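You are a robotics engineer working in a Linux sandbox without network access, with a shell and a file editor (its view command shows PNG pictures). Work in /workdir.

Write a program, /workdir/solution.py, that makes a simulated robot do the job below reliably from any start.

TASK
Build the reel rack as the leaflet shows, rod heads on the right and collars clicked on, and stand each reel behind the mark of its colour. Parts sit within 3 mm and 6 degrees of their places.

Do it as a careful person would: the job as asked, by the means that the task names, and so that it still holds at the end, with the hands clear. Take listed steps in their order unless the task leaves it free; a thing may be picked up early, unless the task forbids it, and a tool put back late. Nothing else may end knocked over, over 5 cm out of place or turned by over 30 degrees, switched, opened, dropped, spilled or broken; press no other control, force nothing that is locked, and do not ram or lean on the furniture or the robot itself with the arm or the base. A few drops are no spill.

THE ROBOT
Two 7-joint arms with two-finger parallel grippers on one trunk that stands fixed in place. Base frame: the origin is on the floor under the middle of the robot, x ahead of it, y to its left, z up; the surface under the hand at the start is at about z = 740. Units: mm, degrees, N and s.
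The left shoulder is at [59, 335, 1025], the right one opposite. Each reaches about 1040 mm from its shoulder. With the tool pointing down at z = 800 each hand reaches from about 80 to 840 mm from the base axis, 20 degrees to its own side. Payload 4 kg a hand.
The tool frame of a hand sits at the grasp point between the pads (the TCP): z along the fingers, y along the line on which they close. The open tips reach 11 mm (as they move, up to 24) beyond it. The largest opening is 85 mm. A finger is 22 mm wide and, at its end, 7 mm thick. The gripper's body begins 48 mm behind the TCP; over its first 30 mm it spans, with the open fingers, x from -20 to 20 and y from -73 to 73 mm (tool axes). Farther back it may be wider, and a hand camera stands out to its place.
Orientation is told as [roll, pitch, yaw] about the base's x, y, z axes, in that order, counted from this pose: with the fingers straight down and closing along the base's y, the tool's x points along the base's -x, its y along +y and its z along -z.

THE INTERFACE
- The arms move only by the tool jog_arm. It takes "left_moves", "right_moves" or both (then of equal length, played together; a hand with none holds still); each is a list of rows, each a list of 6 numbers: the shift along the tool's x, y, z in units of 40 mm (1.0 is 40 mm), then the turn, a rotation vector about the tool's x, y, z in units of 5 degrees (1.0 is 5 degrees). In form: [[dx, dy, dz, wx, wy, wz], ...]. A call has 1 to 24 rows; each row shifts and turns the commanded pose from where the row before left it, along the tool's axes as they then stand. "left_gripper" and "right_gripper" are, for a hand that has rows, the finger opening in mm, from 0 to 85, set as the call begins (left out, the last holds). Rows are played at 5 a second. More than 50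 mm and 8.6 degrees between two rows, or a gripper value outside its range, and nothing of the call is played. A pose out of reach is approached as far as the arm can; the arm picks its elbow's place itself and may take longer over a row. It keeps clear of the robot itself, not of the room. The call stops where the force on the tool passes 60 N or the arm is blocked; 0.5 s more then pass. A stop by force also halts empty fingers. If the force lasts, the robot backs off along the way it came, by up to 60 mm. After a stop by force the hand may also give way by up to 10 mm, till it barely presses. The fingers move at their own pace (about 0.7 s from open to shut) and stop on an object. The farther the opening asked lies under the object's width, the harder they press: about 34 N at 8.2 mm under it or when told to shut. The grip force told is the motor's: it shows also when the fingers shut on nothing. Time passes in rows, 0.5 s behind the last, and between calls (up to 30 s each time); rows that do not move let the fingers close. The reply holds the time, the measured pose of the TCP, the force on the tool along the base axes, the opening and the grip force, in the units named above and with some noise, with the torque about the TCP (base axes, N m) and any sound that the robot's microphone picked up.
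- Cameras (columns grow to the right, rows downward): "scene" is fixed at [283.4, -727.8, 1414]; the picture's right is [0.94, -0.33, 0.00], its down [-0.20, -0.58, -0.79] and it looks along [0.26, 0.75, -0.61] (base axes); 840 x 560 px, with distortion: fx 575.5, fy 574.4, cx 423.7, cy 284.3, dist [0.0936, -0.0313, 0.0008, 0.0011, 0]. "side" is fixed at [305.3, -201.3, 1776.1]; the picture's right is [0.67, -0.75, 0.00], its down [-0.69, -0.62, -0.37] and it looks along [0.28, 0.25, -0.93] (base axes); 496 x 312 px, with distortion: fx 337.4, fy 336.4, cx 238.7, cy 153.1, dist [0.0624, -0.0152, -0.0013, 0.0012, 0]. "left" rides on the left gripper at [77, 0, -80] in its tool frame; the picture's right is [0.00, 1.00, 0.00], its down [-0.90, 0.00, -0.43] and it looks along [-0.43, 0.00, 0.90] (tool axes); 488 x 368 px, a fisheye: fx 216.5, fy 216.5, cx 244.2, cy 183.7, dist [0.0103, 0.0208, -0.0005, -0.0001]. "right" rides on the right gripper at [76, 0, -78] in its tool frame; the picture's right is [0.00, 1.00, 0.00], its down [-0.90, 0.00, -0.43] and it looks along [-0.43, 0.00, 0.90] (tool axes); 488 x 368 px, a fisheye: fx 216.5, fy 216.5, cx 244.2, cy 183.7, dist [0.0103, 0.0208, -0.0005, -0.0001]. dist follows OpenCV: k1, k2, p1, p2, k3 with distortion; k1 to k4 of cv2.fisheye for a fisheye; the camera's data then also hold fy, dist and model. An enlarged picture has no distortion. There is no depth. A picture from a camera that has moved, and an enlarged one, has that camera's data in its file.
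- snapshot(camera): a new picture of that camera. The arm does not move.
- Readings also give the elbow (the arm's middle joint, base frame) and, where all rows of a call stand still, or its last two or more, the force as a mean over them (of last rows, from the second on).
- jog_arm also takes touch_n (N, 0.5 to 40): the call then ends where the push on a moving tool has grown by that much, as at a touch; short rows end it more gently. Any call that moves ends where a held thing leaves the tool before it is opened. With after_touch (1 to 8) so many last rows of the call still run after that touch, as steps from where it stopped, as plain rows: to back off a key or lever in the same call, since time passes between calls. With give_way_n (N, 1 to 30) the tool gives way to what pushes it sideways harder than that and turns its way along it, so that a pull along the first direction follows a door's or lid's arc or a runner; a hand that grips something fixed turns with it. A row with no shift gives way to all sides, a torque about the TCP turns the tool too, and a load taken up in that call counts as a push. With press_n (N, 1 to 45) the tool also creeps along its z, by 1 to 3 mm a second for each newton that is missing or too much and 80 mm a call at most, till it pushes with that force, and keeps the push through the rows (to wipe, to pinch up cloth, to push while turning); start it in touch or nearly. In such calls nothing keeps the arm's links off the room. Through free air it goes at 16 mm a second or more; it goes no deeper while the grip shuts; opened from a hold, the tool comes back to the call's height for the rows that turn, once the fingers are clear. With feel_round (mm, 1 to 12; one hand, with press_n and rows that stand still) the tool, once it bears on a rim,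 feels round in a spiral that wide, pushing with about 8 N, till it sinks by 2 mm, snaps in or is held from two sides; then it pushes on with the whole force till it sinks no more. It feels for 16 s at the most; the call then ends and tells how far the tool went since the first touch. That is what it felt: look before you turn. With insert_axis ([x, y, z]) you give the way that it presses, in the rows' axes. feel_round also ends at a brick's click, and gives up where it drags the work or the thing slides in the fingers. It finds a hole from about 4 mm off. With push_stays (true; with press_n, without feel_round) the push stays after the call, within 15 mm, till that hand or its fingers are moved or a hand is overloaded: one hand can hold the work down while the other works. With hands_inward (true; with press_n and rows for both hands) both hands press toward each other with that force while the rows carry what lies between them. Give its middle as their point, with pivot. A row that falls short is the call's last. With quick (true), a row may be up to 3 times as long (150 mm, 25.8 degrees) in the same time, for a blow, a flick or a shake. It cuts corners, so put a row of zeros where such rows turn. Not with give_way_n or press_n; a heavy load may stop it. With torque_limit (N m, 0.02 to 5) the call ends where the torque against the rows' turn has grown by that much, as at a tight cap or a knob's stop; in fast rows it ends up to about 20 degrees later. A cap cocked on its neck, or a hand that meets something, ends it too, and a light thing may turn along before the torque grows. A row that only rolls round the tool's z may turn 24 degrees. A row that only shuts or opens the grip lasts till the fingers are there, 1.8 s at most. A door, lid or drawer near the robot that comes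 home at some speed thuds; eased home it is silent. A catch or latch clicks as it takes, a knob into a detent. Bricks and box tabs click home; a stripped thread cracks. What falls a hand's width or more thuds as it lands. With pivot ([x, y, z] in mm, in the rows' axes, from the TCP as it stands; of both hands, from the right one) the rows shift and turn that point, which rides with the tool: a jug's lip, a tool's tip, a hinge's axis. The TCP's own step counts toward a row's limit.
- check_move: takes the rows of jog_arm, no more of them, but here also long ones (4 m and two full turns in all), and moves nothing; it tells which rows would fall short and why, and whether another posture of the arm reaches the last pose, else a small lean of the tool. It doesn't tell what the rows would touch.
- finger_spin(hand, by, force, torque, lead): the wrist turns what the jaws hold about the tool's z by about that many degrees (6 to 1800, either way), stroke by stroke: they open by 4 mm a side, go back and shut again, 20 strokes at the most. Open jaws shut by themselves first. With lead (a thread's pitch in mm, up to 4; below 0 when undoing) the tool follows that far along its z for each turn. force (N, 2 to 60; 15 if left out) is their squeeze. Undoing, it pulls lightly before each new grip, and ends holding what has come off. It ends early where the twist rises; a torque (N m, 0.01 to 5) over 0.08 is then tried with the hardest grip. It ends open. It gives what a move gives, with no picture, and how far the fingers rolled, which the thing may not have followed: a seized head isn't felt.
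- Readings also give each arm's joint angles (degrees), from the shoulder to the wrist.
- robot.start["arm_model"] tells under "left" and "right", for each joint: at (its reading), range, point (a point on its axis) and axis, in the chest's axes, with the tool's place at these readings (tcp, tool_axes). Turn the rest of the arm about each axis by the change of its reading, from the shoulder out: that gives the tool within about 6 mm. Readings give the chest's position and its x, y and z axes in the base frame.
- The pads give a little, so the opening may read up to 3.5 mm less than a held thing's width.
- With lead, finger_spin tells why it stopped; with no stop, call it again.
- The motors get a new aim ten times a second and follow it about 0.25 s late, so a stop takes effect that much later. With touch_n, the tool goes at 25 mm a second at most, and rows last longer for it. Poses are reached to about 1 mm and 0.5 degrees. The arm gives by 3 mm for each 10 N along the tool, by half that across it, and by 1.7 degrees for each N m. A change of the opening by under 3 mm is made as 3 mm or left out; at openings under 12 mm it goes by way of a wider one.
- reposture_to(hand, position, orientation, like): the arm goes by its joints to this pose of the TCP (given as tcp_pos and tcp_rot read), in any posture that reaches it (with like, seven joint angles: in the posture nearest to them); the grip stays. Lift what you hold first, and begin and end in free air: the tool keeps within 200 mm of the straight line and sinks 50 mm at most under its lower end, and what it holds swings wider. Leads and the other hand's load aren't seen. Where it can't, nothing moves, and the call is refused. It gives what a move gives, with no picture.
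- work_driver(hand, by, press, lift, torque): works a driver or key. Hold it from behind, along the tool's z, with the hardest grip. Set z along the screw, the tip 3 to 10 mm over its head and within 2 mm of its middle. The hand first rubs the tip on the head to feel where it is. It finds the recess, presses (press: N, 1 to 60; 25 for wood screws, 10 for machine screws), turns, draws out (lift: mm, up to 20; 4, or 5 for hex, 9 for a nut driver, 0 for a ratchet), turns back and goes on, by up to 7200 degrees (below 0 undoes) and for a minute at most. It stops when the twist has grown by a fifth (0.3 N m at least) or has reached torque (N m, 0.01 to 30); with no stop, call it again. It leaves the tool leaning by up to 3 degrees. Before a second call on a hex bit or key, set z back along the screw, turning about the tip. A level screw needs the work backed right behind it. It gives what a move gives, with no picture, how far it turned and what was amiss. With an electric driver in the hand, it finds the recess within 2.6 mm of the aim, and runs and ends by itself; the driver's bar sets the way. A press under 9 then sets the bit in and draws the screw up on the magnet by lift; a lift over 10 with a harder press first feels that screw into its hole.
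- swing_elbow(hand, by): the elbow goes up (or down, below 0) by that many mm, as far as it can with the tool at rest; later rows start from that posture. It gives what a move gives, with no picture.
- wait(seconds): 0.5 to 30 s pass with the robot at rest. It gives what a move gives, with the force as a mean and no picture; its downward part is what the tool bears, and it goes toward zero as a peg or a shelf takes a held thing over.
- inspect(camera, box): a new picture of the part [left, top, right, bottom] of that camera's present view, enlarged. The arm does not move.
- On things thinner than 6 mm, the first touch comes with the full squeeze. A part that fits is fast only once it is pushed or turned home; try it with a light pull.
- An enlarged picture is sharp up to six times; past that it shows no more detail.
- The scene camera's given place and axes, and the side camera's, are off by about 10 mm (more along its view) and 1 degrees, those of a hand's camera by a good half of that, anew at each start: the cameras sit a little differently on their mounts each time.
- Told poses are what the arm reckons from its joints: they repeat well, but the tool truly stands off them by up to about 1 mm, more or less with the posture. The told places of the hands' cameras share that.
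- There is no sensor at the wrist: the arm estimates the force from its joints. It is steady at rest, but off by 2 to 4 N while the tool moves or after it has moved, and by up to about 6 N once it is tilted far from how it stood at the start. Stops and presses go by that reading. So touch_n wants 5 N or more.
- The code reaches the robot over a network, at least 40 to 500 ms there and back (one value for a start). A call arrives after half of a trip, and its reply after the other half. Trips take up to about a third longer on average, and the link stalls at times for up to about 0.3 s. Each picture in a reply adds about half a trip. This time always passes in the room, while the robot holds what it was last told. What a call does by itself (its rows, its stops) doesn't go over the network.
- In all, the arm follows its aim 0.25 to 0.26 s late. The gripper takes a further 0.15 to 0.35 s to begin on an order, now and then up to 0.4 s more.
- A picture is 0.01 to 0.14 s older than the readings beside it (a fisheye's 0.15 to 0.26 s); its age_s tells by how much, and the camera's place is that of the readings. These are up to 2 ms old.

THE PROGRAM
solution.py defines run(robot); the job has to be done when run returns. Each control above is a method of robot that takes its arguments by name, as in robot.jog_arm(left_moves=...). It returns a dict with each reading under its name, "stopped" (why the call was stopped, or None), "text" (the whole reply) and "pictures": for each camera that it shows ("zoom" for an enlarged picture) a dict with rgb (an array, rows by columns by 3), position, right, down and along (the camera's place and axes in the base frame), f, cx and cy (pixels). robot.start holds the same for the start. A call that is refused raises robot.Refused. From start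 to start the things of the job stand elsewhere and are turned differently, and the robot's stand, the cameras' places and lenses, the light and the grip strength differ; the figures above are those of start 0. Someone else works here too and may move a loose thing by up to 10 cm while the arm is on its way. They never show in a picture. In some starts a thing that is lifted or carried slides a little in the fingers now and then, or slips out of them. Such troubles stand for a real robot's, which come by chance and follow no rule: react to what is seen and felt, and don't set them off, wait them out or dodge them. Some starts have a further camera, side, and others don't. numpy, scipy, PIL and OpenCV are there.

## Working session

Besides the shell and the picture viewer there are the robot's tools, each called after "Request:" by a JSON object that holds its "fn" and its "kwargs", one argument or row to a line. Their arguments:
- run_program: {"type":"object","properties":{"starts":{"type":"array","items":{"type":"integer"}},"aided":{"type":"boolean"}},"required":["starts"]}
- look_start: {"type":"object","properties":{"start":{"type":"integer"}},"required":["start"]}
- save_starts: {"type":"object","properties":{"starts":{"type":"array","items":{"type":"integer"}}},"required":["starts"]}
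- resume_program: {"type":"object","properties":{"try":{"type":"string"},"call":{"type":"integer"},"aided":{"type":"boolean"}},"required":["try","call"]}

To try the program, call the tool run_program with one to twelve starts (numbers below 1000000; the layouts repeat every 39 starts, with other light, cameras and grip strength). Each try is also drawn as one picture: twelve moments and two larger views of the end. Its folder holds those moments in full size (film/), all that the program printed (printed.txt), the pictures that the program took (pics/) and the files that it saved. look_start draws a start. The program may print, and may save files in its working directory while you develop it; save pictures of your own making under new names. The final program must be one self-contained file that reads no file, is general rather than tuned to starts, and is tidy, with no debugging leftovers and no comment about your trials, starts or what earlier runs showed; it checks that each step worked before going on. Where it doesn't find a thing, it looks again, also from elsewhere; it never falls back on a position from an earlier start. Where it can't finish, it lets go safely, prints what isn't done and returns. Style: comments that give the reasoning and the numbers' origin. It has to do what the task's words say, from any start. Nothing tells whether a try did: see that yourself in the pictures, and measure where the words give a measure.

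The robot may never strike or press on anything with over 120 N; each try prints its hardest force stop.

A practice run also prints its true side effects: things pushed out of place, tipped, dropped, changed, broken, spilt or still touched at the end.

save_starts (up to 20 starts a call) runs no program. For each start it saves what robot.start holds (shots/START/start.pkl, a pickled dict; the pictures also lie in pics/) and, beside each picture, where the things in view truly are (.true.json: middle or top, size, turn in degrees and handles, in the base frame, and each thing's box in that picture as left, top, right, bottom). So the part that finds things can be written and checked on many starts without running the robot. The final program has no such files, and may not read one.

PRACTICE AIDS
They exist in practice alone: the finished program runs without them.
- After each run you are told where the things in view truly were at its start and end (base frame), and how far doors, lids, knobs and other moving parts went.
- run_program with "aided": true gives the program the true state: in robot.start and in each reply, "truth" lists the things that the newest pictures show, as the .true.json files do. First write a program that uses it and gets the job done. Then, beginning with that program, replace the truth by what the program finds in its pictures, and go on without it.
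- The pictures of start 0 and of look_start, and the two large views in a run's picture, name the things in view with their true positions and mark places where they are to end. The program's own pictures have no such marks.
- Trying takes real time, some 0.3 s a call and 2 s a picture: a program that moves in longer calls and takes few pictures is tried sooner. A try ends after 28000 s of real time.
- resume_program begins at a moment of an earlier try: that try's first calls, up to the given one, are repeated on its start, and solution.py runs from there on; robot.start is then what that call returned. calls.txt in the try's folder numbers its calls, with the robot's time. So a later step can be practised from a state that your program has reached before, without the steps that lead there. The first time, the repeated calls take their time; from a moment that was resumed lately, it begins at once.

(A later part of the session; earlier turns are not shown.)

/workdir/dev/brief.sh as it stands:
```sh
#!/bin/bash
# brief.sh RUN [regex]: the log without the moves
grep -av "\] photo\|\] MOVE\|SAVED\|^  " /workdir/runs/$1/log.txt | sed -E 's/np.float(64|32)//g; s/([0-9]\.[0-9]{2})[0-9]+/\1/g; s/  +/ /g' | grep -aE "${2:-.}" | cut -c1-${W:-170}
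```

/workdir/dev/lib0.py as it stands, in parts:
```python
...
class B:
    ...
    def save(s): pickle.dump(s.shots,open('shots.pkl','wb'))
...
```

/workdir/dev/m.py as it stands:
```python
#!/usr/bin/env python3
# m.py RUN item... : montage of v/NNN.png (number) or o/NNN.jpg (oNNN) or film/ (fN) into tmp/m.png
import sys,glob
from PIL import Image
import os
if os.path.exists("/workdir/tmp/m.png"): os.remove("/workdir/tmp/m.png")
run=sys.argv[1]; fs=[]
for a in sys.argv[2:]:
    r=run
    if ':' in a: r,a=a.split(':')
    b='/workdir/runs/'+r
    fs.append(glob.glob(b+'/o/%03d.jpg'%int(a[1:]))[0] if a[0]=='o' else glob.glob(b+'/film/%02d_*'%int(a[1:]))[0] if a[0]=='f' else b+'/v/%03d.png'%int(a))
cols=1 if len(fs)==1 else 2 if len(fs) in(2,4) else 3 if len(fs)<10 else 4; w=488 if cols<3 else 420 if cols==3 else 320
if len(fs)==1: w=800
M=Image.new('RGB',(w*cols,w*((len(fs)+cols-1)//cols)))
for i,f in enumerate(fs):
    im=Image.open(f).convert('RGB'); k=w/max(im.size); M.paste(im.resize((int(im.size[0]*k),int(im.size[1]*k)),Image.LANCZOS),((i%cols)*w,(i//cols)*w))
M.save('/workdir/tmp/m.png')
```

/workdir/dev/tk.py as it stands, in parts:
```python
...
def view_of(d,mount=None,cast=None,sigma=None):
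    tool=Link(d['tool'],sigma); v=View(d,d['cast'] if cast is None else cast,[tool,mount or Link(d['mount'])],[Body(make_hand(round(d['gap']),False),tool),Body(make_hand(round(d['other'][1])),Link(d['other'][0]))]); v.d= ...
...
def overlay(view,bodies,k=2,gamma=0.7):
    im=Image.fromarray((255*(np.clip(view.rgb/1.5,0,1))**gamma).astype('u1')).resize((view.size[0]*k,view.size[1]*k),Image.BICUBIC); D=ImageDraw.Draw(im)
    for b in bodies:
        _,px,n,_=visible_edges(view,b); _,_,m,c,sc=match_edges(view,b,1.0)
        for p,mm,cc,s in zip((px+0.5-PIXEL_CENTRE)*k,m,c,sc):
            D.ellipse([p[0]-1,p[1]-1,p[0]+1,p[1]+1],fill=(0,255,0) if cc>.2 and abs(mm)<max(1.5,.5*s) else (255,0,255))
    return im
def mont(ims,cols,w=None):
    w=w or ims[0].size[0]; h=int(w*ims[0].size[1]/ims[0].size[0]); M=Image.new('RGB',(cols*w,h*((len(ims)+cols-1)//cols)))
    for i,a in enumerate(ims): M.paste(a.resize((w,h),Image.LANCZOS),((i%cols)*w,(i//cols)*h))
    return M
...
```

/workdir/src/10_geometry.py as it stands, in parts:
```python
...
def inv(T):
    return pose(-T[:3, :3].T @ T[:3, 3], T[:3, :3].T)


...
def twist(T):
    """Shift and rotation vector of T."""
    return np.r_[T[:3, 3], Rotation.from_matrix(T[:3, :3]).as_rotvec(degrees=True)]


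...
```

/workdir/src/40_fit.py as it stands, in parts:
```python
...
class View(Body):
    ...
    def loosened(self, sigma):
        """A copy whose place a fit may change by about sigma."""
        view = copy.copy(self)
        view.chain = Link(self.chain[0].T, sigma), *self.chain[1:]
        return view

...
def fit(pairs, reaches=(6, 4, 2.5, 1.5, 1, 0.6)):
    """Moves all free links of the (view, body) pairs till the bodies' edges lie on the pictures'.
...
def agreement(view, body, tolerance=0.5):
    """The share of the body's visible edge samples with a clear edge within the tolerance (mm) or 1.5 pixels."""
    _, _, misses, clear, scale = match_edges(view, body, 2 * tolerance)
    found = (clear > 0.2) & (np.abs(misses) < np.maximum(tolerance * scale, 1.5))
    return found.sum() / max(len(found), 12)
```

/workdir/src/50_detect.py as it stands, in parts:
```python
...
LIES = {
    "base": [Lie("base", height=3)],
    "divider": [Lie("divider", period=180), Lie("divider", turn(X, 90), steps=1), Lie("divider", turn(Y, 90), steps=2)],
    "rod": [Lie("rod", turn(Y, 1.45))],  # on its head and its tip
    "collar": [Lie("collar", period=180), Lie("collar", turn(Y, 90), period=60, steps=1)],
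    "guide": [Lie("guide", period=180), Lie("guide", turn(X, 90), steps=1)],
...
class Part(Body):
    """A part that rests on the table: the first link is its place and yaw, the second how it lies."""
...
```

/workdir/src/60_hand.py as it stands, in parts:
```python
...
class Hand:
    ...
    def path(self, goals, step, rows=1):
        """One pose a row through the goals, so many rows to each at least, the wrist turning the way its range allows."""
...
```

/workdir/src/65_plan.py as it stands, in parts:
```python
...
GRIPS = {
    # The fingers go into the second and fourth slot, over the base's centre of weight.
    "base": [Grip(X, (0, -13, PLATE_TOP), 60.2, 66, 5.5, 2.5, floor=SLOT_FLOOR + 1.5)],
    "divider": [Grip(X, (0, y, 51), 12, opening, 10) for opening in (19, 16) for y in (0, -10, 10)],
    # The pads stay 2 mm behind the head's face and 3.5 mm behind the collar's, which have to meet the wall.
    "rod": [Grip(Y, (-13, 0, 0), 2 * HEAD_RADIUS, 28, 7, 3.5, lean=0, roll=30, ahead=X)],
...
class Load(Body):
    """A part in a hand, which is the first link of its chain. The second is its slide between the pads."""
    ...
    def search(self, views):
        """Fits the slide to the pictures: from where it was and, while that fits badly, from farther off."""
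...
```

```bash
cd /workdir && W=230 dev/brief.sh 015_start9 | tail -42; echo; W=230 dev/brief.sh 015_start12 | tail -32
```

```text
[231 495s] seam [0. 0.11]
[231 495s] find_again collar merit 1.00 [723.71 -74.08 748.66] yaw -65.4 true ([723.0, -74.0, 749.0], 98.0, 90)
[233 501s] seam [0.01 0.1 ]
[233 501s] find_again collar merit 1.00 [723.68 -72.37 748.66] yaw -64.9 true ([723.0, -74.0, 749.0], 98.0, 90)
[233 501s] grasp right [ 6. -0. -0.] width 20.0
[236 505s] second look collar 1.00
[238 510s] carry collar via [630. 61.53] length 386 fall [18. 18. 18. 18. 37. 37. 26. 18. 18.]
[248 537s] seam [0.01 0.1 ]
[248 537s] find_again collar merit 1.00 [421.54 139.48 748.66] yaw 91.7 true ([421.0, 139.0, 749.0], -105.0, 90)
[248 537s] grasp left [0. 0. 0.] width 20.0
[251 541s] second look collar 1.00
[253 545s] carry collar via [360. 18.33] length 235 fall [18. 18. 18. 18. 18. 18. 18. 18. 25.]
[258 558s] measure back collar [0. 0.94] [1.] slide [ 0.83 -1.35 -0.34 0.59 0.64 -0.19] rack [ 0.15 -0. 0.12 -0.01 0.03 -0.01]
[265 571s] short -0.5 side [-0.55 0.12 -0.52 0.1 0.31 0.07]
[266 573s] squeeze 11 [-4.2 20.2 3.5] [ 0.1 -21.2 -0.6] False
[267 575s] TEXT heard: snap
[267 575s] squeeze 15 [-6.1 25.1 5.8] [ 0.2 -27.1 -0.3] True
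[268 576s] pushed -1.0
[274 585s] align [0.92] [-0.27 -0.63 0.08 0. -0. -0.01]
[274 585s] sits back collar [1.] [-0.45 -0.12 -1.41 0.36 0.06 -0.09] true ([455.0, -56.0, 773.0], 179.0, 90)
[274 585s] ===== front collar cpu 34 rss 327
[276 591s] seam [0.01 0.14]
[276 591s] find_again collar merit 1.00 [786.09 51.49 748.66] yaw -60.6 true ([785.0, 51.0, 749.0], 103.0, 90)
[276 591s] grasp left [ 5.91 12.02 -0. ] width 20.0
[279 595s] second look collar 1.00
[281 599s] carry collar via [495. 99.65] length 379 fall [18. 18. 18. 18. 37. 37. 23. 18. 18.]
[290 620s] seam [0.12 0.01]
[290 620s] find_again collar merit 1.00 [420.6 138.11 748.66] yaw 2.3 true ([420.0, 138.0, 749.0], 165.0, 90)
[290 620s] grasp left [0. 0. 0.] width 20.0
[293 624s] second look collar 1.00
[295 628s] carry collar via [400.19 55.08] length 168 fall [18. 18. 18. 18. 18. 18. 18. 18. 18. 18. 18. 18.]
[300 640s] measure front collar [0.08 0.94] [0.53] slide [ 5.93 -1.01 1.88 -0.17 -48.37 0.28] rack [ 0.36 1.19 -0.01 -0.01 0.04 -0.11]
[300 640s] SETBACK front collar the front collar can't go in as it is held
[304 648s] ===== front collar cpu 38 rss 327
[304 648s] SETBACK front collar there is no free spot for the collar
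[307 682s] SETBACK front collar there is no free spot for the collar
[310 717s] ===== front collar cpu 112 rss 327
[310 717s] SETBACK front collar there is no free spot for the collar
[313 752s] SETBACK front collar there is no free spot for the collar
[316 787s] ===== front collar cpu 183 rss 327
[316 787s] SETBACK front collar there is no free spot for the collar
[319 822s] SETBACK front collar there is no free spot for the collar

[218 448s] short -0.8 side [-0.81 0.2 0.38 -0.1 -0.02 0.02]
[218 448s] pushed -0.8
[224 455s] align [0.9] [-0.76 -0.77 -0.22 0.04 -0.02 0.11]
[224 455s] sits back rod [1.] [-0.33 -0.18 -0.1 0.01 0. -0.56] true ([455.0, -103.0, 773.0], 0.0, 90)
[224 455s] ===== front rod cpu 72 rss 331
[226 457s] find_again rod merit 0.78 [ 636.11 -286.92 758. ] yaw 63.2 true ([637.0, -287.0, 758.0], -29.0, 90)
[226 457s] grasp right [0. 0. 0.] width 17.8
[230 464s] carry rod via [ 450. -440.] length 220 fall [63. 63. 56. 32. 32.]
[238 488s] measure front rod [0.92 1. ] [1.21] slide [ 0. 0.04 0.03 0. -0.14 0.17] rack [ 0.31 0.76 -0.01 0. 0.01 -0.04]
[247 512s] short -0.4 side [-0.45 -0.28 0.21 -0.1 -0.03 0.37]
[247 512s] pushed -0.4
[253 519s] align [0.93] [-0.19 -0.25 0.05 0.01 -0.02 0.01]
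[253 519s] sits front rod [1.] [-0.27 0.22 -0.05 -0.03 0.06 0.05] true ([387.0, -103.0, 773.0], -180.0, 90)
[253 519s] ===== back collar cpu 74 rss 331
[256 525s] seam [0.01 0.15]
[256 525s] find_again collar merit 1.00 [702.42 9.52 748.66] yaw -56.6 true ([702.0, 10.0, 749.0], 107.0, 90)
[259 532s] seam [0.01 0.09]
[259 532s] find_again collar merit 1.00 [702.04 8.81 748.66] yaw -56.8 true ([702.0, 10.0, 749.0], 107.0, 90)
[259 532s] grasp left [ 0. -6. 0.] width 20.0
[262 536s] second look collar 1.00
[264 539s] carry collar via [585. 105.85] length 294 fall [20. 36. 38. 32. 18. 18. 18.]
[269 547s] measure back collar [0. 0.93] [0.74] slide [ 6.43 -0.21 -15.82 -0.83 29.83 0.12] rack [ 0.43 -0.26 -0.09 -0.01 0. -0.04]
[269 547s] SETBACK back collar the back collar can't go in as it is held
[273 554s] ===== back collar cpu 76 rss 331
[273 554s] SETBACK back collar there is no free spot for the collar
[276 578s] SETBACK back collar there is no free spot for the collar
[279 601s] ===== back collar cpu 114 rss 331
[279 601s] SETBACK back collar there is no free spot for the collar
[282 624s] SETBACK back collar there is no free spot for the collar
[285 647s] ===== back collar cpu 151 rss 331
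[285 647s] SETBACK back collar there is no free spot for the collar
[288 671s] SETBACK back collar there is no free spot for the collar
```

```bash
cd /workdir && grep -a "^\[29[3-9] \|^\[30[0-1] " runs/015_start9/log.txt | cut -c1-210; echo; grep -a "^\[26[1-9] " runs/015_start12/log.txt | cut -c1-210; ls runs/015_start9/o | tail -5; ls runs/015_start12/o | tail -4; dev/m.py 015_start9 294 297 o297 015_start12:266 015_start12:o266 015_start12:269
```

```text
[293 624s] photo left pick/look/_photo2 f=1634
[293 624s] second look collar 1.00
[294 626s] MOVE fetch/pick touch_n=9.0 moves=7 l [413.1, 137.8, 765.5] [0.1, -0.1, 2.4] F[-0.1, -0.9, -0.5] g28.1/0 q[23, 39, -8, 115, 12, 27, 138] 
[295 628s] MOVE pick/set_grip moves=1 gripper=0.0 l [413.2, 137.8, 765.7] [0.1, -0.1, 2.4] F[-0.3, -0.8, -0.6] g20.0/29 q[23, 39, -8, 115, 12, 27, 138] 
[295 628s] carry collar via [400.19  55.08] length 168 fall [18. 18. 18. 18. 18. 18. 18. 18. 18. 18. 18. 18.]
[296 634s] MOVE approach/carry moves=24 l [395.3, 38.5, 782.7] [0.0, -0.1, 163.1] F[1.6, 0.0, -0.6] g17.2/29 q[65, 44, 37, 107, -38, 42, 10] 
[297 638s] MOVE approach/carry moves=17 l [384.8, -27.7, 789.3] [0.2, 0.1, -89.5] F[0.0, -0.1, -0.5] g17.2/29 q[83, 56, 62, 100, -56, 61, -92] 
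[298 638s] photo left measure/look/_photo2 f=1298
[299 640s] MOVE watch/travel moves=5 gripper=85.0 r [413.9, -244.8, 918.7] [0.1, -0.1, 90.0] F[0.3, -1.6, -1.6] g85.2/0 q[5, 17, -10, 112, 4, 51, -107] 
[300 640s] photo right watch/look/_photo2 f=730
[300 640s] measure front collar [0.08 0.94] [0.53] slide [  5.93  -1.01   1.88  -0.17 -48.37   0.28] rack [ 0.36  1.19 -0.01 -0.01  0.04 -0.11]
[300 640s] SETBACK front collar the front collar can't go in as it is held
[301 644s] MOVE recover/withdraw moves=4 r [414.1, -245.9, 959.5] [0.1, -0.1, 89.9] F[1.1, 1.1, -2.6] g85.2/0 q[5, 14, -10, 108, 3, 58, -106] 

[261 536s] MOVE pick/travel moves=3 gripper=28.0 l [696.2, 17.5, 796.0] [0.1, -6.0, -57.0] F[1.0, -0.5, 0.5] g28.4/0 q[32, 66, 25, 44, -28, 69, -136] 
[262 536s] photo left pick/look/_photo2 f=1778
[262 536s] second look collar 1.00
[263 538s] MOVE fetch/pick touch_n=9.0 moves=7 l [697.9, 16.0, 766.1] [0.1, -6.0, -57.0] F[2.0, -0.8, 0.2] g28.4/0 q[32, 68, 25, 44, -28, 67, -136] 
[264 539s] MOVE pick/set_grip moves=1 gripper=0.0 l [697.8, 16.0, 766.1] [0.1, -6.0, -57.0] F[2.0, -1.0, -0.1] g20.0/41 q[32, 68, 25, 44, -28, 67, -136] 
[264 539s] carry collar via [585.   105.85] length 294 fall [20. 36. 38. 32. 18. 18. 18.]
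[265 544s] MOVE approach/carry moves=24 l [454.9, 31.0, 790.3] [-0.1, -5.8, -89.9] F[0.9, 0.3, -1.3] g20.0/41 q[43, 42, 14, 100, -23, 39, -105] 
[266 545s] MOVE approach/carry moves=1 l [454.9, 31.1, 790.2] [-0.1, -5.8, -89.9] F[0.9, 0.3, -1.3] g20.0/41 q[43, 42, 14, 100, -23, 39, -105] 
[267 545s] photo left measure/look/_photo2 f=1457
[268 547s] MOVE watch/travel moves=2 gripper=85.0 r [403.7, -186.4, 924.7] [-0.1, -0.3, 90.2] F[0.1, -0.9, 0.0] g85.3/0 q[53, 19, 40, 112, -16, 54, -95] 
[269 547s] photo right watch/look/_photo2 f=728
[269 547s] measure back collar [0.   0.93] [0.74] slide [  6.43  -0.21 -15.82  -0.83  29.83   0.12] rack [ 0.43 -0.26 -0.09 -0.01  0.   -0.04]
[269 547s] SETBACK back collar the back collar can't go in as it is held
274.jpg
276.jpg
290.jpg
298.jpg
300.jpg
256.jpg
259.jpg
267.jpg
269.jpgTraceback (most recent call last):
  File "/workdir/dev/m.py", line 12, in <module>
    fs.append(glob.glob(b+'/o/%03d.jpg'%int(a[1:]))[0] if a[0]=='o' else glob.glob(b+'/film/%02d_*'%int(a[1:]))[0] if a[0]=='f' else b+'/v/%03d.png'%int(a))
              ~~~~~~~~~~~~~~~~~~~~~~~~~~~~~~~~~~~~~^^^
IndexError: list index out of range
```

```bash
cd /workdir && dev/m.py 015_start9 293 298 o298 015_start12:262 015_start12:267 015_start12:o267
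```

```text
(no output)
```

View /workdir/tmp/m.png

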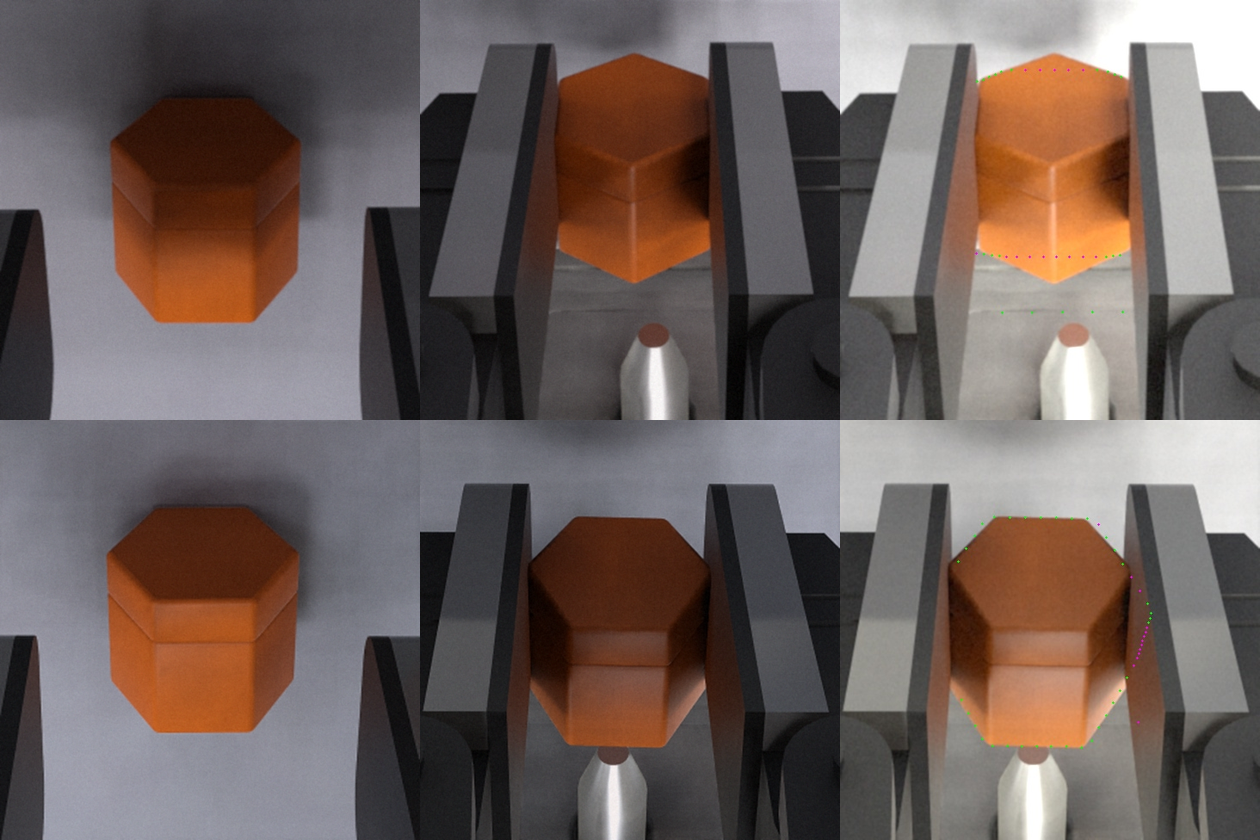

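```bash
cd /workdir && cat dev/data.py; grep -a "measure .* collar" runs/01[345]*/log.txt | sed -E 's/ +/ /g' | cut -c1-170
```

```text
# loads saved photographs of a run as Views (dev only)
import pickle,glob,os,sys
import numpy as np, cv2
cv2.setNumThreads(1)
np.set_printoptions(precision=2,suppress=True,linewidth=200)
def load_src(g,names=None):
    for f in sorted(glob.glob('/workdir/src/*.py')):
        exec(compile(open(f).read(),f,'exec'),g)
def shots(run):
    out=[]
    for f in sorted(glob.glob(f'/workdir/runs/{run}/v/*.pkl')):
        d=pickle.load(open(f,'rb')); d['rgb']=cv2.imread(f[:-3]+'png')[...,::-1].copy(); d['n']=int(os.path.basename(f)[:-4]); out.append(d)
    return out
runs/014_start2/log.txt:[291 673s] measure back collar [0. 0.95] [0.98 0. ] slide [-0.21 -0.79 -0.12 -1.04 -0.03 -0.46] rack [-0.29 0.02 -0.1 -0.02 0.02 -0.07]
runs/014_start3/log.txt:[312 658s] measure back collar [0. 0.94] [1. 0.] slide [-0.01 0.95 0.07 -0.8 1.32 -0.42] rack [ 1.09 -2.96 0.18 -0.02 0.04 -0.15]
runs/014_start4/log.txt:[283 604s] measure back collar [0. 0.97] [0.78 0. ] slide [-1.04 -1.19 0.44 1.28 2.04 -0.48] rack [-0.43 1.16 0.1 -0.03 0.06 -0.1 ]
runs/014_start4/log.txt:[414 945s] measure front collar [0.08 0.97] [0.78 0. ] slide [-2.17 -1.21 -0.56 1.6 8.72 -0.22] rack [-0.86 1.25 0.03 -0.03 0.04 -0.05]
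runs/014_start4/log.txt:[421 952s] measure front collar [0. 0.94] [0.78 0. ] slide [-2.26 -1.71 -0.56 1.64 8.31 -0.15] rack [ 0.35 0.13 0.15 -0.03 0.05 -0.03]
runs/014_start5/log.txt:[304 665s] measure back collar [0. 0.94] [0.85 0. ] slide [-2.16 -0.71 -0.81 0.06 1.14 0.05] rack [-0.61 1. 0.3 0.01 0.03 -0.1 ]
runs/014_start5/log.txt:[350 754s] measure front collar [0.17 0.95] [0.77 0. ] slide [-0.7 -0.73 -0.66 0.41 0.9 -0.27] rack [-1.32 0.99 -0.27 -0.01 0.01 -0.07]
runs/014_start6/log.txt:[277 589s] measure back collar [0. 0.94] [0.97 0. ] slide [-2.67 0.13 0.36 -0.11 0.45 -0.27] rack [ 0.15 0.83 -0.16 -0.01 -0. 0.04]
runs/014_start6/log.txt:[371 822s] measure front collar [0. 0.74] [0.84 0. ] slide [-0.65 0.04 -0.94 -0.04 1.66 -0.26] rack [-0.53 -0.43 -0.08 -0.02 0. -0.22]
runs/015_start10/log.txt:[353 803s] measure back collar [0.08 0.94] [1.] slide [-0.02 -0.62 -0.53 -0.91 0.42 0.13] rack [ 0.99 -0.27 0.18 0. 0.04 -0. ]
runs/015_start10/log.txt:[397 875s] measure front collar [0.17 0.94] [0.91] slide [-1.51 0.01 -0.2 -1.79 0.63 0.43] rack [-0.08 -1.44 0.24 -0.03 0.03 -0. ]
runs/015_start11/log.txt:[251 472s] measure back collar [0.08 0.94] [0.98] slide [-1.16 1.15 -0.51 -0.17 1.01 -0.21] rack [ 0.51 -0.26 0.22 -0. 0.03 0.01]
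runs/015_start11/log.txt:[291 544s] measure front collar [0. 0.94] [0.98] slide [-0.49 1.47 -0.68 -0.92 0.31 0.16] rack [-0.6 -0.88 -0.15 -0.02 0.02 -0.2 ]
runs/015_start12/log.txt:[269 547s] measure back collar [0. 0.93] [0.74] slide [ 6.43 -0.21 -15.82 -0.83 29.83 0.12] rack [ 0.43 -0.26 -0.09 -0.01 0. -0.04]
runs/015_start8/log.txt:[255 506s] measure back collar [0.08 0.94] [0.88] slide [-1.65 -0.68 0.17 -0.01 0.51 0.03] rack [ 0.49 0.27 0. -0.01 0.02 -0.05]
runs/015_start8/log.txt:[299 587s] measure front collar [0.08 0.94] [0.78] slide [-0.35 -1. 0.34 -0.43 0.37 -0.21] rack [-1.62 -2.29 -0.32 -0.02 0.01 -0.06]
runs/015_start9/log.txt:[258 558s] measure back collar [0. 0.94] [1.] slide [ 0.83 -1.35 -0.34 0.59 0.64 -0.19] rack [ 0.15 -0. 0.12 -0.01 0.03 -0.01]
runs/015_start9/log.txt:[300 640s] measure front collar [0.08 0.94] [0.53] slide [ 5.93 -1.01 1.88 -0.17 -48.37 0.28] rack [ 0.36 1.19 -0.01 -0.01 0.04 -0.11]
```

```bash
cd /workdir && cat > dev/test_collar.py <<'E'
from tk import *
import glob,os
class H:  # stand-in hand
    sigma=None
ims=[]
for run in sorted(os.path.basename(r) for r in glob.glob('/workdir/runs/01[4-9]_*')):
  for f in sorted(glob.glob(f'/workdir/runs/{run}/v/*.pkl')):
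    d=pickle.load(open(f,'rb'))
    if not(d.get('load') and d['load'][0]=='collar' and d['hand']==d['load'][1] and 'measure' in d['tag']): continue
    d['rgb']=cv2.imread(f[:-3]+'png')[...,::-1].copy(); v=view_of(d)
    h=H(); h.T=d['tool']; part=Part(LIES['collar'][0],np.eye(4)); part.chain[0].T=d['load'][2]@inv(part.lie.T)
    load=Load(h,part,GRIPS['collar'][0],h.T); h.gap=d['gap']
    v.screens+= [load]
    a0=agreement(v,load)
    if os.environ.get('SEARCH'): load.search([v]); a=[agreement(v,load)]
    else: a=fit([(v.loosened(None),load)],(9,9,6,4,2.5,1.5,1))
    tr=[t for t in d['truth'] if 'collar' in t['name']]; t=min(tr,key=lambda t:np.linalg.norm(t['centre']-load.middle))
    print(run,f[-7:-4],'gap %.1f'%d['gap'],'a0 %.2f a %.2f'%(a0,a[0]),twist(inv(load.chain[1].first)@load.chain[1].T),'err',load.middle-t['centre'],t['tilt'])
    ims.append(overlay(v,[load],1))
mont(ims[-12:],4,330).save('/workdir/tmp/m.png')
E
cd dev && python3 test_collar.py
```

```text
014_start2 289 gap 19.6 a0 0.62 a 0.98 [-0.41 -0.71 -0.23 -1.3  -0.07 -0.73] err [-0.75 -0.86 -0.7 ] 90
014_start3 310 gap 19.9 a0 0.45 a 1.00 [ 0.01  1.03 -0.02 -1.04  0.99 -0.57] err [ 0.51 -1.88 -0.59] 91
014_start4 281 gap 20.0 a0 0.45 a 0.78 [-0.75 -1.07  0.44  1.68  0.15 -0.49] err [-0.58 -0.76 -0.51] 90
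014_start4 412 gap 20.0 a0 0.19 a 0.78 [-2.16 -1.2  -0.38  1.74  8.78 -0.2 ] err [-0.17 -1.31 -0.99] 83
014_start4 419 gap 20.0 a0 0.46 a 0.78 [-0.46  0.06 -0.29  0.66 -0.35  0.15] err [-0.38 -1.69 -0.61] 92
014_start5 302 gap 20.0 a0 0.12 a 0.85 [-2.   -0.61 -0.8   0.11  1.04  0.12] err [-0.8  -0.96 -0.33] 90
014_start5 348 gap 20.0 a0 0.33 a 0.77 [-0.7  -0.72 -0.74  0.44  0.9  -0.26] err [-0.27 -0.98 -0.07] 90
014_start6 275 gap 19.4 a0 0.06 a 0.97 [-2.56  0.13  0.37 -0.11  0.44 -0.27] err [-0.35 -1.68 -0.32] 90
014_start6 369 gap 20.2 a0 0.16 a 0.86 [-0.55  0.13 -1.05 -0.12  1.8  -0.32] err [-0.37 -1.11 -0.5 ] 89
015_start10 351 gap 19.5 a0 0.65 a 0.97 [-0.05 -0.63 -0.5  -1.02  0.31  0.08] err [-0.21 -1.29 -0.35] 90
015_start10 395 gap 19.5 a0 0.16 a 0.91 [-1.61 -0.11 -0.22 -2.11  0.35  0.3 ] err [ 0.23 -0.61 -0.71] 90
015_start11 249 gap 19.7 a0 0.49 a 0.97 [-1.06  1.14 -0.55 -0.2   1.13 -0.18] err [ 0.22 -1.84 -0.32] 90
015_start11 289 gap 19.7 a0 0.30 a 0.97 [-0.51  1.37 -0.63 -0.99  0.39  0.27] err [ 1.53 -1.39 -0.19] 90
015_start12 267 gap 20.0 a0 0.11 a 0.73 [  7.48  -0.26 -17.4   -1.22  31.91   0.06] err [-0.61 10.39 13.26] 90
015_start8 253 gap 20.0 a0 0.32 a 0.88 [-1.56 -0.68  0.28  0.05  0.58  0.1 ] err [-0.54 -1.15 -1.27] 90
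015_start8 297 gap 19.5 a0 0.42 a 0.78 [-0.36 -1.    0.14 -0.49  0.49 -0.26] err [-0.77 -0.78 -0.8 ] 90
015_start9 256 gap 19.6 a0 0.21 a 1.00 [ 0.85 -1.34 -0.51  0.66  0.8  -0.18] err [-0.2  -0.34 -0.19] 90
015_start9 298 gap 17.2 a0 0.03 a 0.63 [  2.18  -1.33   5.63  -0.02 -17.16   0.26] err [-0.34  3.04  2.66] 88
```

View /workdir/tmp/m.png

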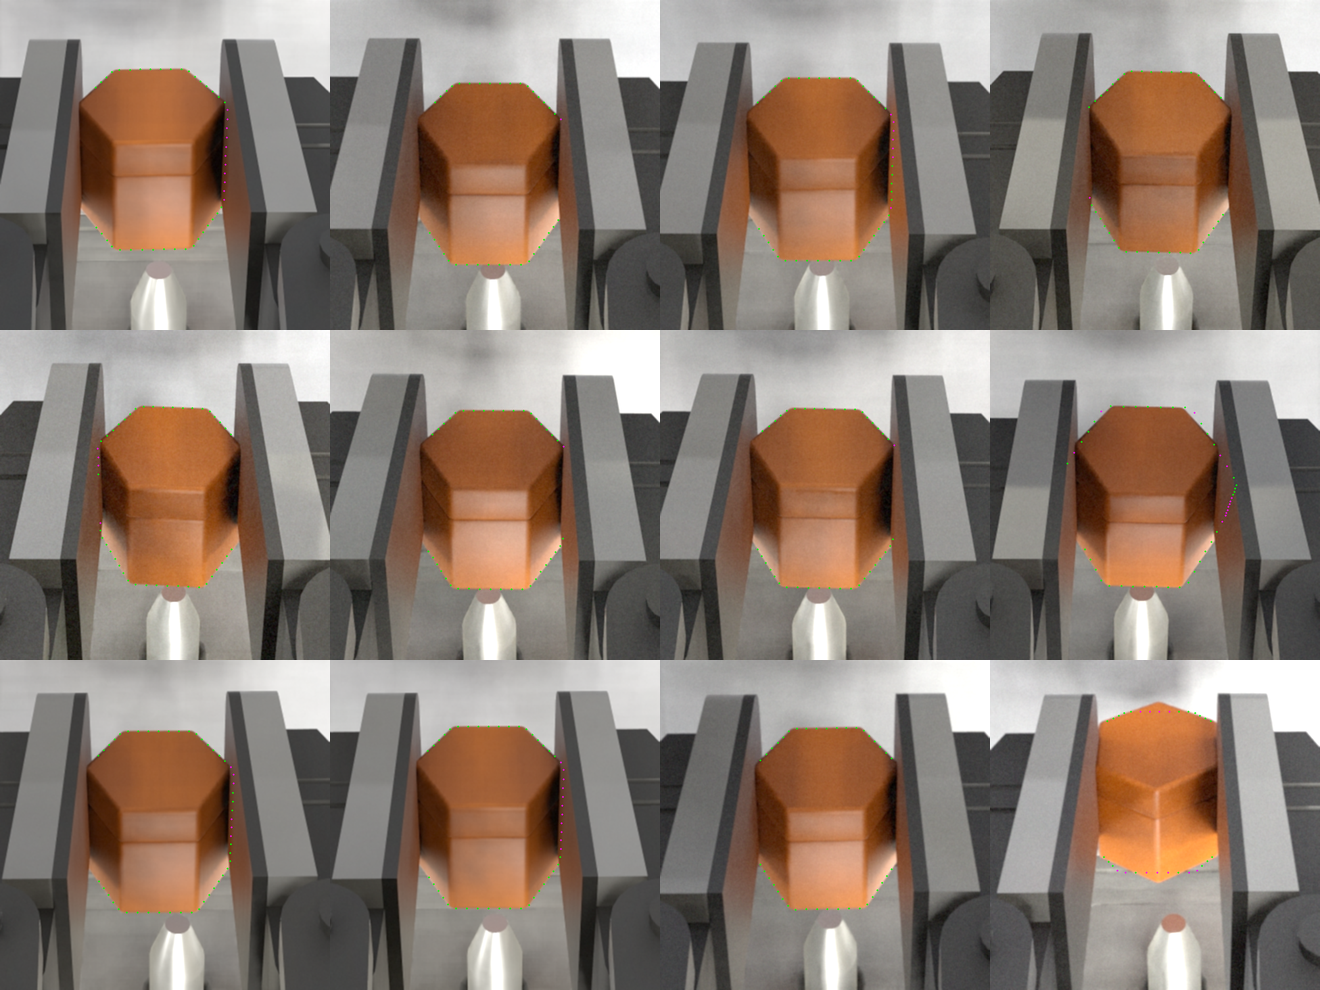

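```bash
cd /workdir && W=260 dev/brief.sh 015_start10 | grep -a -A44 "===== back rod" | grep -av "sits divider" | head -60; W=200 dev/brief.sh 015_start8 SETBACK;  W=200 dev/brief.sh 015_start11 SETBACK; grep -a -B3 -A6 "feel_round" runs/015_start8/log.txt | cut -c1-400
```

```text
[166 285s] ===== back rod cpu 28 rss 326
[168 289s] find_again rod merit 0.76 [ 708.36 -257.91 758. ] yaw 70.3 true ([709.0, -260.0, 758.0], -22.0, 90)
[168 289s] grasp right [0. 0. 0.] width 17.8
[172 295s] carry rod via [ 564.67 -387.42] length 227 fall [72. 72. 56. 32. 32. 32.]
[179 316s] measure back rod [1. 0.98] [1.67] slide [-0. -2.49 -0.36 0. 0.09 0.02] rack [-0.1 1. 0.03 -0. -0. 0.05]
[188 340s] short -0.7 side [-0.75 -0.78 -0.32 0.1 -0.11 0.13]
[188 340s] pushed -0.7
[194 346s] align [0.91] [-0.92 -1.36 -0. -0.01 0.02 -0.06]
[194 346s] sits back rod [0.89] [-0.6 -0.29 -0.11 0. -0.07 -1.28] true ([454.0, -103.0, 773.0], 0.0, 90)
[194 346s] ===== front rod cpu 29 rss 326
[194 346s] SETBACK front rod there is no good grasp on the rod
[205 367s] survey [('green', 0, 703.0, 212.0, 793.0, 0.95), ('red', 0, 706.0, 263.0, 793.0, 0.92), ('blue', 0, 714.0, 365.0, 793.0, 0.91), ('yellow', 0, 710.0, 314.0, 793.0, 0.83), ('rod', 0, 588.0, 687.0, 758.0, 0.56), ('guide', 0, 663.0, 27.0, 750.0, 0.96), 
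[210 397s] align [0.98 0.92] [-1.48 0.01 0.11 -0.02 -0. -0. ]
[210 397s] sits back rod [0.67 0.83] [-0.28 -0.11 -0.73 -0.03 -0.63 0.12] true ([454.0, -103.0, 773.0], 0.0, 90)
[215 410s] study rod [587.97 687.11 758. ] [(0, array([565., 697., 750.]), 0.42), (0, array([624., 522., 778.]), 0.35), (0, array([590., 659., 778.]), 0.31), (0, array([559., 757., 763.]), 0.3)] true ([454.0, -103.0, 773.0], 0.0, 90)
[215 410s] ===== front rod cpu 62 rss 326
[215 410s] SETBACK front rod there is no good grasp on the rod
[230 443s] survey [('green', 0, 703.0, 212.0, 793.0, 0.95), ('red', 0, 707.0, 263.0, 793.0, 0.9), ('blue', 0, 714.0, 365.0, 793.0, 0.86), ('yellow', 0, 710.0, 314.0, 793.0, 0.86), ('rod', 0, 588.0, 688.0, 758.0, 0.6), ('guide', 0, 663.0, 28.0, 751.0, 0.96), ('
[235 484s] align [0.97 0.95] [-1.15 0.7 0.09 -0.04 -0.02 0.11]
[235 484s] sits back rod [0.68 0.83] [-0.35 0.06 -0.61 -0.05 -0.76 0.33] true ([454.0, -103.0, 773.0], 0.0, 90)
[240 497s] study rod [587.73 687.56 757.91] [(0, array([671., 629., 781.]), 0.44), (0, array([676., 609., 752.]), 0.41), (0, array([615., 529., 769.]), 0.36), (0, array([574., 661., 798.]), 0.33)] true ([454.0, -103.0, 773.0], 0.0, 90)
[240 497s] ===== front rod cpu 125 rss 326
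[240 497s] SETBACK front rod there is no good grasp on the rod
[255 530s] survey [('green', 0, 703.0, 212.0, 793.0, 0.96), ('red', 0, 706.0, 263.0, 793.0, 0.92), ('blue', 0, 714.0, 365.0, 793.0, 0.85), ('yellow', 0, 710.0, 315.0, 793.0, 0.86), ('rod', 0, 587.0, 687.0, 758.0, 0.63), ('guide', 0, 663.0, 28.0, 751.0, 0.96), 
[260 571s] align [0.96 0.93] [-1.29 0.57 0.01 -0.04 -0.01 0.08]
[260 571s] sits back rod [0.68 0.89] [-0.36 -0.05 -0.78 -0.08 -1. 0.52] true ([454.0, -103.0, 773.0], 0.0, 90)
[265 584s] study rod [586.71 687.3 757.8 ] [(0, array([612., 559., 745.]), 0.46), (0, array([670., 609., 785.]), 0.41), (0, array([787., 767., 788.]), 0.38), (0, array([760., 751., 811.]), 0.35), (0, array([574., 656., 799.]), 0.33)] true ([454.0, -103.0, 773.
[265 584s] ===== front rod cpu 187 rss 326
[267 600s] find_again rod merit 0.38 [611. 559.02 745.44] yaw -71.8 true ([454.0, -103.0, 773.0], 0.0, 90)
[267 600s] grasp left [ 1.72 -17.99 -0. ] width 17.8
[271 607s] SETBACK front rod the fingers closed to 20.5 mm on the rod
[288 629s] survey [('green', 0, 703.0, 213.0, 794.0, 0.95), ('red', 0, 706.0, 264.0, 793.0, 0.91), ('blue', 0, 713.0, 366.0, 793.0, 0.87), ('yellow', 0, 710.0, 315.0, 793.0, 0.85), ('rod', 0, 663.0, -242.0, 758.0, 0.53), ('guide', 0, 662.0, 28.0, 751.0, 0.96),
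[293 670s] align [0.96 0.94] [-1.24 0.57 0.01 -0.05 -0.01 0.1 ]
[293 670s] sits back rod [0.61 0.89] [-0.26 -0.02 -0.99 0.02 -0.21 0.6 ] true ([454.0, -103.0, 773.0], 0.0, 90)
[299 687s] study rod [611. 559.02 745.44] [(0, array([592., 642., 751.]), 0.42), (0, array([550., 559., 769.]), 0.4), (0, array([505., 555., 739.]), 0.39), (0, array([525., 553., 797.]), 0.31)] true ([454.0, -103.0, 773.0], 0.0, 90)
[299 687s] ===== front rod cpu 249 rss 326
[301 701s] find_again rod merit 0.73 [ 662.14 -241.05 758. ] yaw 69.6 true ([662.0, -242.0, 758.0], -22.0, 90)
[301 701s] grasp right [0. 0. 0.] width 17.8
[305 708s] carry rod via [ 450. -440.] length 268 fall [56. 56. 32. 32. 32. 32.]
[311 727s] measure front rod [1. 1.] [2.08] slide [-0. -2.07 0.13 0. 0.14 -0.3 ] rack [ 0.91 -0.58 -0.03 -0.01 0. -0.15]
[320 751s] short -2.0 side [-2.03 -1.21 -0.29 0.4 0.14 -0.02]
[320 751s] pushed -2.0
[326 758s] align [0.93] [-0.76 -0.55 0.16 -0.03 0.04 0. ]
[326 758s] sits front rod [0.94] [-0.65 0.05 -0.27 -0.02 -0.35 0.29] true ([386.0, -103.0, 773.0], 0.0, 90)
[326 758s] ===== back collar cpu 251 rss 326
[82 170s] SETBACK divider 2 stopped in row 2 (left hand): it sank and bears again, or is held from two sides; the commanded pose is now the measured one
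[80 163s] MOVE line_up/settle moves=2 l [408.9, -64.4, 853.4] [0.5, 0.3, -179.6] F[-0.6, -0.8, 0.0] g12.0/35 q[58, 40, 17, 87, -13, 54, -38] 
[81 165s] MOVE fill/push_home touch_n=12.0 moves=11 l [409.4, -64.2, 823.0] [0.5, 0.2, -179.6] F[-0.9, 0.8, 2.1] g12.0/34 q[58, 43, 16, 88, -14, 50, -37] stopped in row 10 (left hand): the force on the tool changed by as much as was asked; the commanded pose now lies on the row's line, as far 
[81 165s] short 8.0 side [ 0.55  0.79 -8.01 -0.16  0.16 -0.33]
[82 170s] MOVE fill/push_home press_n=12 feel_round=3 insert_axis=[-0.002538269436326511, -0.0068159863671319485, 0.9999735494092394] moves=2 l [409.2, -62.0, 815.0] [0.8, 0.3, 179.9] F[-0.3, -0.8, 1.1] g12.0/35 q[57, 43, 15, 89, -14, 49, -36] stopped in row 2 (left hand): it sank and bears again, or is held from two sides; the commanded pose is now the measured one
[82 170s] TEXT the left tool went since the first touch: [-0.1, 2.2, -7.8]
[82 170s] SETBACK divider 2 stopped in row 2 (left hand): it sank and bears again, or is held from two sides; the commanded pose is now the measured one
[83 173s] MOVE recover/withdraw moves=9 l [409.5, -64.3, 853.0] [0.3, 0.2, -179.6] F[0.7, 0.3, -0.1] g12.0/34 q[58, 40, 16, 86, -13, 55, -38] 
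[84 176s] MOVE recover/park moves=6 r [399.8, -428.2, 1019.8] [0.1, -0.2, 52.7] F[-1.9, 0.0, 0.3] g85.1/0 q[34, 12, 62, 104, -11, 71, -97] 
[85 179s] MOVE watch/travel moves=6 gripper=85.0 r [388.3, -220.8, 1026.6] [-0.3, 0.0, 89.8] F[0.1, -1.1, 0.5] g85.1/0 q[57, 7, 44, 104, -5, 70, -101] 
[86 179s] photo right watch/look/_photo2 f=470
```

```bash
cd /workdir && for k in rod collar divider guide base green red blue yellow; do echo -n "$k: "; grep -ah "find_again $k" runs/01[0-5]*/log.txt | sed -E 's/.*merit ([0-9.]+).*/\1/' | sort -n | uniq -c | awk '{printf "%s x%s  ", $2, $1}' | cut -c1-260; echo; done; grep -ah "study" runs/01[0-5]*/log.txt | sed -E 's/ +/ /g; s/array//g' | cut -c1-190; dev/m.py 015_start10 197 198 200 201 267 o267
```

```text
rod: 0.38 x1  0.6013513513513513 x1  0.6756756756756757 x1  0.6824324324324325 x1  0.70 x1  0.7027027027027027 x1  0.7054794520547946 x1  0.7297297297297297 x1  0.73 x2  0.7424242424242424 x1  0.7465753424657534 x1  0.75 x5  0.7534246575342466 x1  0.76 x2  0.760273

collar: 0.83 x3  0.95 x2  0.97 x3  1.0 x38  1.00 x52  

divider: 0.81 x1  0.8288288288288288 x1  0.83 x1  0.9009009009009009 x1  0.92 x1  0.9369369369369369 x1  0.94 x1  0.9459459459459459 x1  0.95 x2  0.96 x3  0.9655172413793104 x1  0.97 x3  0.98 x1  0.99 x2  0.990990990990991 x2  1.0 x33  1.00 x49  

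guide: 0.7464114832535885 x1  0.8277777777777777 x1  0.83 x1  0.8603351955307262 x1  0.87 x1  0.89 x1  0.94 x2  0.97 x1  

base: 0.99 x1  0.9901960784313726 x1  0.9934640522875817 x1  0.9949152542372881 x1  0.9951219512195122 x1  0.9967479674796748 x1  0.9983277591973244 x1  0.9983660130718954 x1  0.9983766233766234 x1  1.0 x13  1.00 x25  

green: 0.90 x1  0.9035087719298246 x1  0.91 x3  0.9612903225806452 x1  0.98 x1  0.99 x1  

red: 0.90 x1  0.9043478260869565 x1  0.91 x1  0.92 x2  0.93 x1  0.9870967741935484 x1  0.99 x1  

blue: 0.91 x1  0.92 x1  0.93 x2  0.9304347826086956 x1  0.95 x1  1.0 x1  1.00 x1  

yellow: 0.90 x3  0.9035087719298246 x1  0.92 x1  0.93 x2  0.967741935483871 x1  0.99 x1  

[188 414s] study divider [ 444.53 -136.93 819.51] [(0, ([ 490., -137., 787.]), 0.99)] true ([489.0, -138.0, 787.0], -90.0, 20)
[249 566s] study divider [486.75 113.21 771.61] [(0, ([487., 114., 771.]), 1.0)] true ([487.0, 113.0, 771.0], -135.0, 0)
[255 585s] study collar [671.97 45.14 748.61] [(0, ([632., 62., 749.]), 0.98), (0, ([672., 45., 749.]), 0.98)] true ([672.0, 44.0, 749.0], 62.0, 90)
[332 776s] study collar [671.99 45.02 748.63] [(0, ([672., 45., 749.]), 0.97), (1, ([670., 54., 769.]), 0.45)] true ([672.0, 44.0, 749.0], 62.0, 90)
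[363 879s] study collar [671.7 45.09 748.89] [(0, ([672., 45., 749.]), 0.98), (1, ([669., 54., 770.]), 0.41)] true ([672.0, 44.0, 749.0], 62.0, 90)
[394 984s] study collar [671.77 45.23 748.8 ] [(0, ([672., 45., 749.]), 0.96), (1, ([670., 54., 769.]), 0.38)] true ([672.0, 44.0, 749.0], 62.0, 90)
[425 1080s] study collar [671.92 45.04 749.02] [(0, ([672., 45., 749.]), 0.99), (1, ([670., 54., 770.]), 0.43)] true ([672.0, 44.0, 749.0], 62.0, 90)
[456 1177s] study collar [672.01 45.03 748.75] [(0, ([672., 45., 749.]), 0.98), (1, ([670., 53., 768.]), 0.33)] true ([672.0, 44.0, 749.0], 62.0, 90)
[487 1278s] study collar [671.77 45.11 748.99] [(0, ([672., 45., 750.]), 0.98), (1, ([670., 53., 768.]), 0.37)] true ([672.0, 44.0, 749.0], 62.0, 90)
[298 629s] study collar [575.53 437.86 748.33] [(0, ([580., 492., 749.]), 0.67), (1, ([579., 438., 750.]), 0.64)] true ([701.0, 124.0, 749.0], 81.0, 90)
[355 755s] study collar [643.87 117.55 748.64] [(0, ([646., 117., 752.]), 0.64), (1, ([644., 128., 773.]), 0.44)] true ([645.0, 116.0, 749.0], 62.0, 90)
[386 843s] study collar [645.8 117.27 749.07] [(0, ([646., 117., 751.]), 0.64), (1, ([644., 128., 773.]), 0.41)] true ([645.0, 116.0, 749.0], 62.0, 90)
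[415 929s] study collar [645.51 117.14 749.1 ] [(0, ([646., 117., 751.]), 0.66), (1, ([644., 128., 775.]), 0.44)] true ([645.0, 116.0, 749.0], 62.0, 90)
[269 577s] study collar [595.88 104.57 748.78] [(0, ([595., 104., 749.]), 0.75), (1, ([585., 95., 774.]), 0.45)] true ([595.0, 104.0, 749.0], 13.0, 90)
[338 726s] study collar [499.8 100.3 748.78] [(0, ([499., 99., 749.]), 0.85)] true ([499.0, 100.0, 749.0], 163.0, 90)
[370 821s] study collar [499.71 100.23 748.79] [(0, ([499., 99., 749.]), 0.88)] true ([499.0, 100.0, 749.0], 163.0, 90)
[402 918s] study collar [499.6 100.22 749.01] [(0, ([499., 100., 748.]), 0.8)] true ([499.0, 100.0, 749.0], 163.0, 90)
[248 519s] study collar [728.36 49.99 748.63] [(0, ([727., 49., 750.]), 1.0), (0, ([780., 17., 750.]), 0.95)] true ([728.0, 50.0, 749.0], 41.0, 90)
[279 612s] study collar [728.02 49.81 748.74] [(0, ([779., 17., 750.]), 0.81), (0, ([727., 50., 750.]), 0.77), (1, ([719., 43., 769.]), 0.45)] true ([728.0, 50.0, 749.0], 41.0, 90)
[169 340s] study divider [498.08 304.63 770.85] [(0, ([499., 304., 771.]), 1.0)] true ([499.0, 305.0, 771.0], -75.0, 0)
[317 682s] study collar [602.98 63.1 748.66] [(0, ([603., 63., 748.]), 1.0)] true ([603.0, 63.0, 749.0], 48.0, 90)
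[359 796s] study collar [500.56 99.05 749. ] [(0, ([501., 99., 748.]), 0.98)] true ([501.0, 100.0, 749.0], 162.0, 90)
[515 1087s] study yellow [612.08 54.83 792.59] [(0, ([612., 55., 791.]), 1.0)] true ([613.0, 55.0, 791.0], 2.0, 90)
[215 410s] study rod [587.97 687.11 758. ] [(0, ([565., 697., 750.]), 0.42), (0, ([624., 522., 778.]), 0.35), (0, ([590., 659., 778.]), 0.31), (0, ([559., 757., 763.]), 0.3)] true ([454.0, -
[240 497s] study rod [587.73 687.56 757.91] [(0, ([671., 629., 781.]), 0.44), (0, ([676., 609., 752.]), 0.41), (0, ([615., 529., 769.]), 0.36), (0, ([574., 661., 798.]), 0.33)] true ([454.0,
[265 584s] study rod [586.71 687.3 757.8 ] [(0, ([612., 559., 745.]), 0.46), (0, ([670., 609., 785.]), 0.41), (0, ([787., 767., 788.]), 0.38), (0, ([760., 751., 811.]), 0.35), (0, ([574., 65
[299 687s] study rod [611. 559.02 745.44] [(0, ([592., 642., 751.]), 0.42), (0, ([550., 559., 769.]), 0.4), (0, ([505., 555., 739.]), 0.39), (0, ([525., 553., 797.]), 0.31)] true ([454.0, -1
[114 239s] study divider [548.83 228.38 770.92] [(0, ([476., 277., 771.]), 1.0), (0, ([549., 228., 771.]), 1.0), (0, ([480., 349., 771.]), 1.0), (0, ([657., 290., 739.]), 0.67), (1, ([536., 
[229 430s] study rod [ 436.46 -311.13 746.5 ] [(0, ([ 439., -310., 742.]), 0.79)] true ([438.0, -311.0, 747.0], 61.0, 91)Traceback (most recent call last):
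  File "/workdir/dev/m.py", line 17, in <module>
    im=Image.open(f).convert('RGB'); k=w/max(im.size); M.paste(im.resize((int(im.size[0]*k),int(im.size[1]*k)),Image.LANCZOS),((i%cols)*w,(i//cols)*w))
       ~~~~~~~~~~^^^
    fp = builtins.open(filename, "rb")
FileNotFoundError: [Errno 2] No such file or directory: '/workdir/runs/015_start10/v/197.png'
```

View /workdir/tmp/m.png

```text
The path /workdir/tmp/m.png does not exist. Please provide a valid path.
```

```bash
cd /workdir && ls runs/015_start10/v | grep png | awk -F. '$1>194 && $1<216' | tr '\n' ' '; dev/m.py 015_start10 201 202 204 205 267 o267; cat dev/test_survey.py
```

```text
201.png 202.png 204.png 205.png 207.png 210.png 213.png 215.png exec(open('/workdir/dev/tk.py').read())
import time,json
def LOG(*a): pass
for run in sys.argv[1:]:
    S=shots(run); M={d['hand']:Link(d['mount']) for d in S}
    W=[d for d in S if 'wide' in d['tag']]; last=max(d['n'] for d in S if 'calibrate' in d['tag']); W=[d for d in W if d['n']<last]
    W=W[-8:] if len(W)>4 else W
    V=[view_of(d,M[d['hand']]) for d in W]
    tr={(t['name'],tuple(t['centre'])):t for d in W for t in d['truth']}.values()
    t0=time.process_time(); B=find_base(V,WORK_AREA); B=Part(B.lie,level((*B.T[:2,3],TABLE),heading(B.T[:3,0])))
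    b=Bench.__new__(Bench); b.rack=B; b.load=None; b.fitted={}; b.disturbed=set(KIT) if os.environ.get('ALL') else set(); b.survey(V)
    def err(p): return min([np.linalg.norm(p.middle-t['centre']) for t in tr if p.kind in t['name']]+[999])
    miss=[t['name'] for t in tr if any(k in t['name'] for k in(' reel','steel','divider','guide','collar')) and min(np.linalg.norm(p.middle-t['centre']) for p in b.loose)>8]
    print(run,'%.0fs'%(time.process_time()-t0),'miss',miss,'bad',[(p.kind,*p.middle[:2].round().astype(int).tolist()) for p in b.loose if err(p)>8 and not(p.kind=='collar' and p.middle[1]>320)],
      ' '.join('%s%.0f/%.0f'%(p.kind[:2],100*p.merit,err(p)) for p in b.loose if err(p)<=8),flush=True)
    if os.environ.get('NEXT'):
      T=Survey(V)
      for k in KIT:
        f=find(list(dict.fromkeys([AS_DELIVERED[k]]+LIES[k])),V,WORK_AREA,KIT[k]+5); print('   false',k,[(p.lie.steps,*p.middle[:2].round().astype(int).tolist(),round(float(p.merit),2)) for p in f if err(p)>8][:3])
import resource; print('rss',resource.getrusage(0).ru_maxrss//1024)
```

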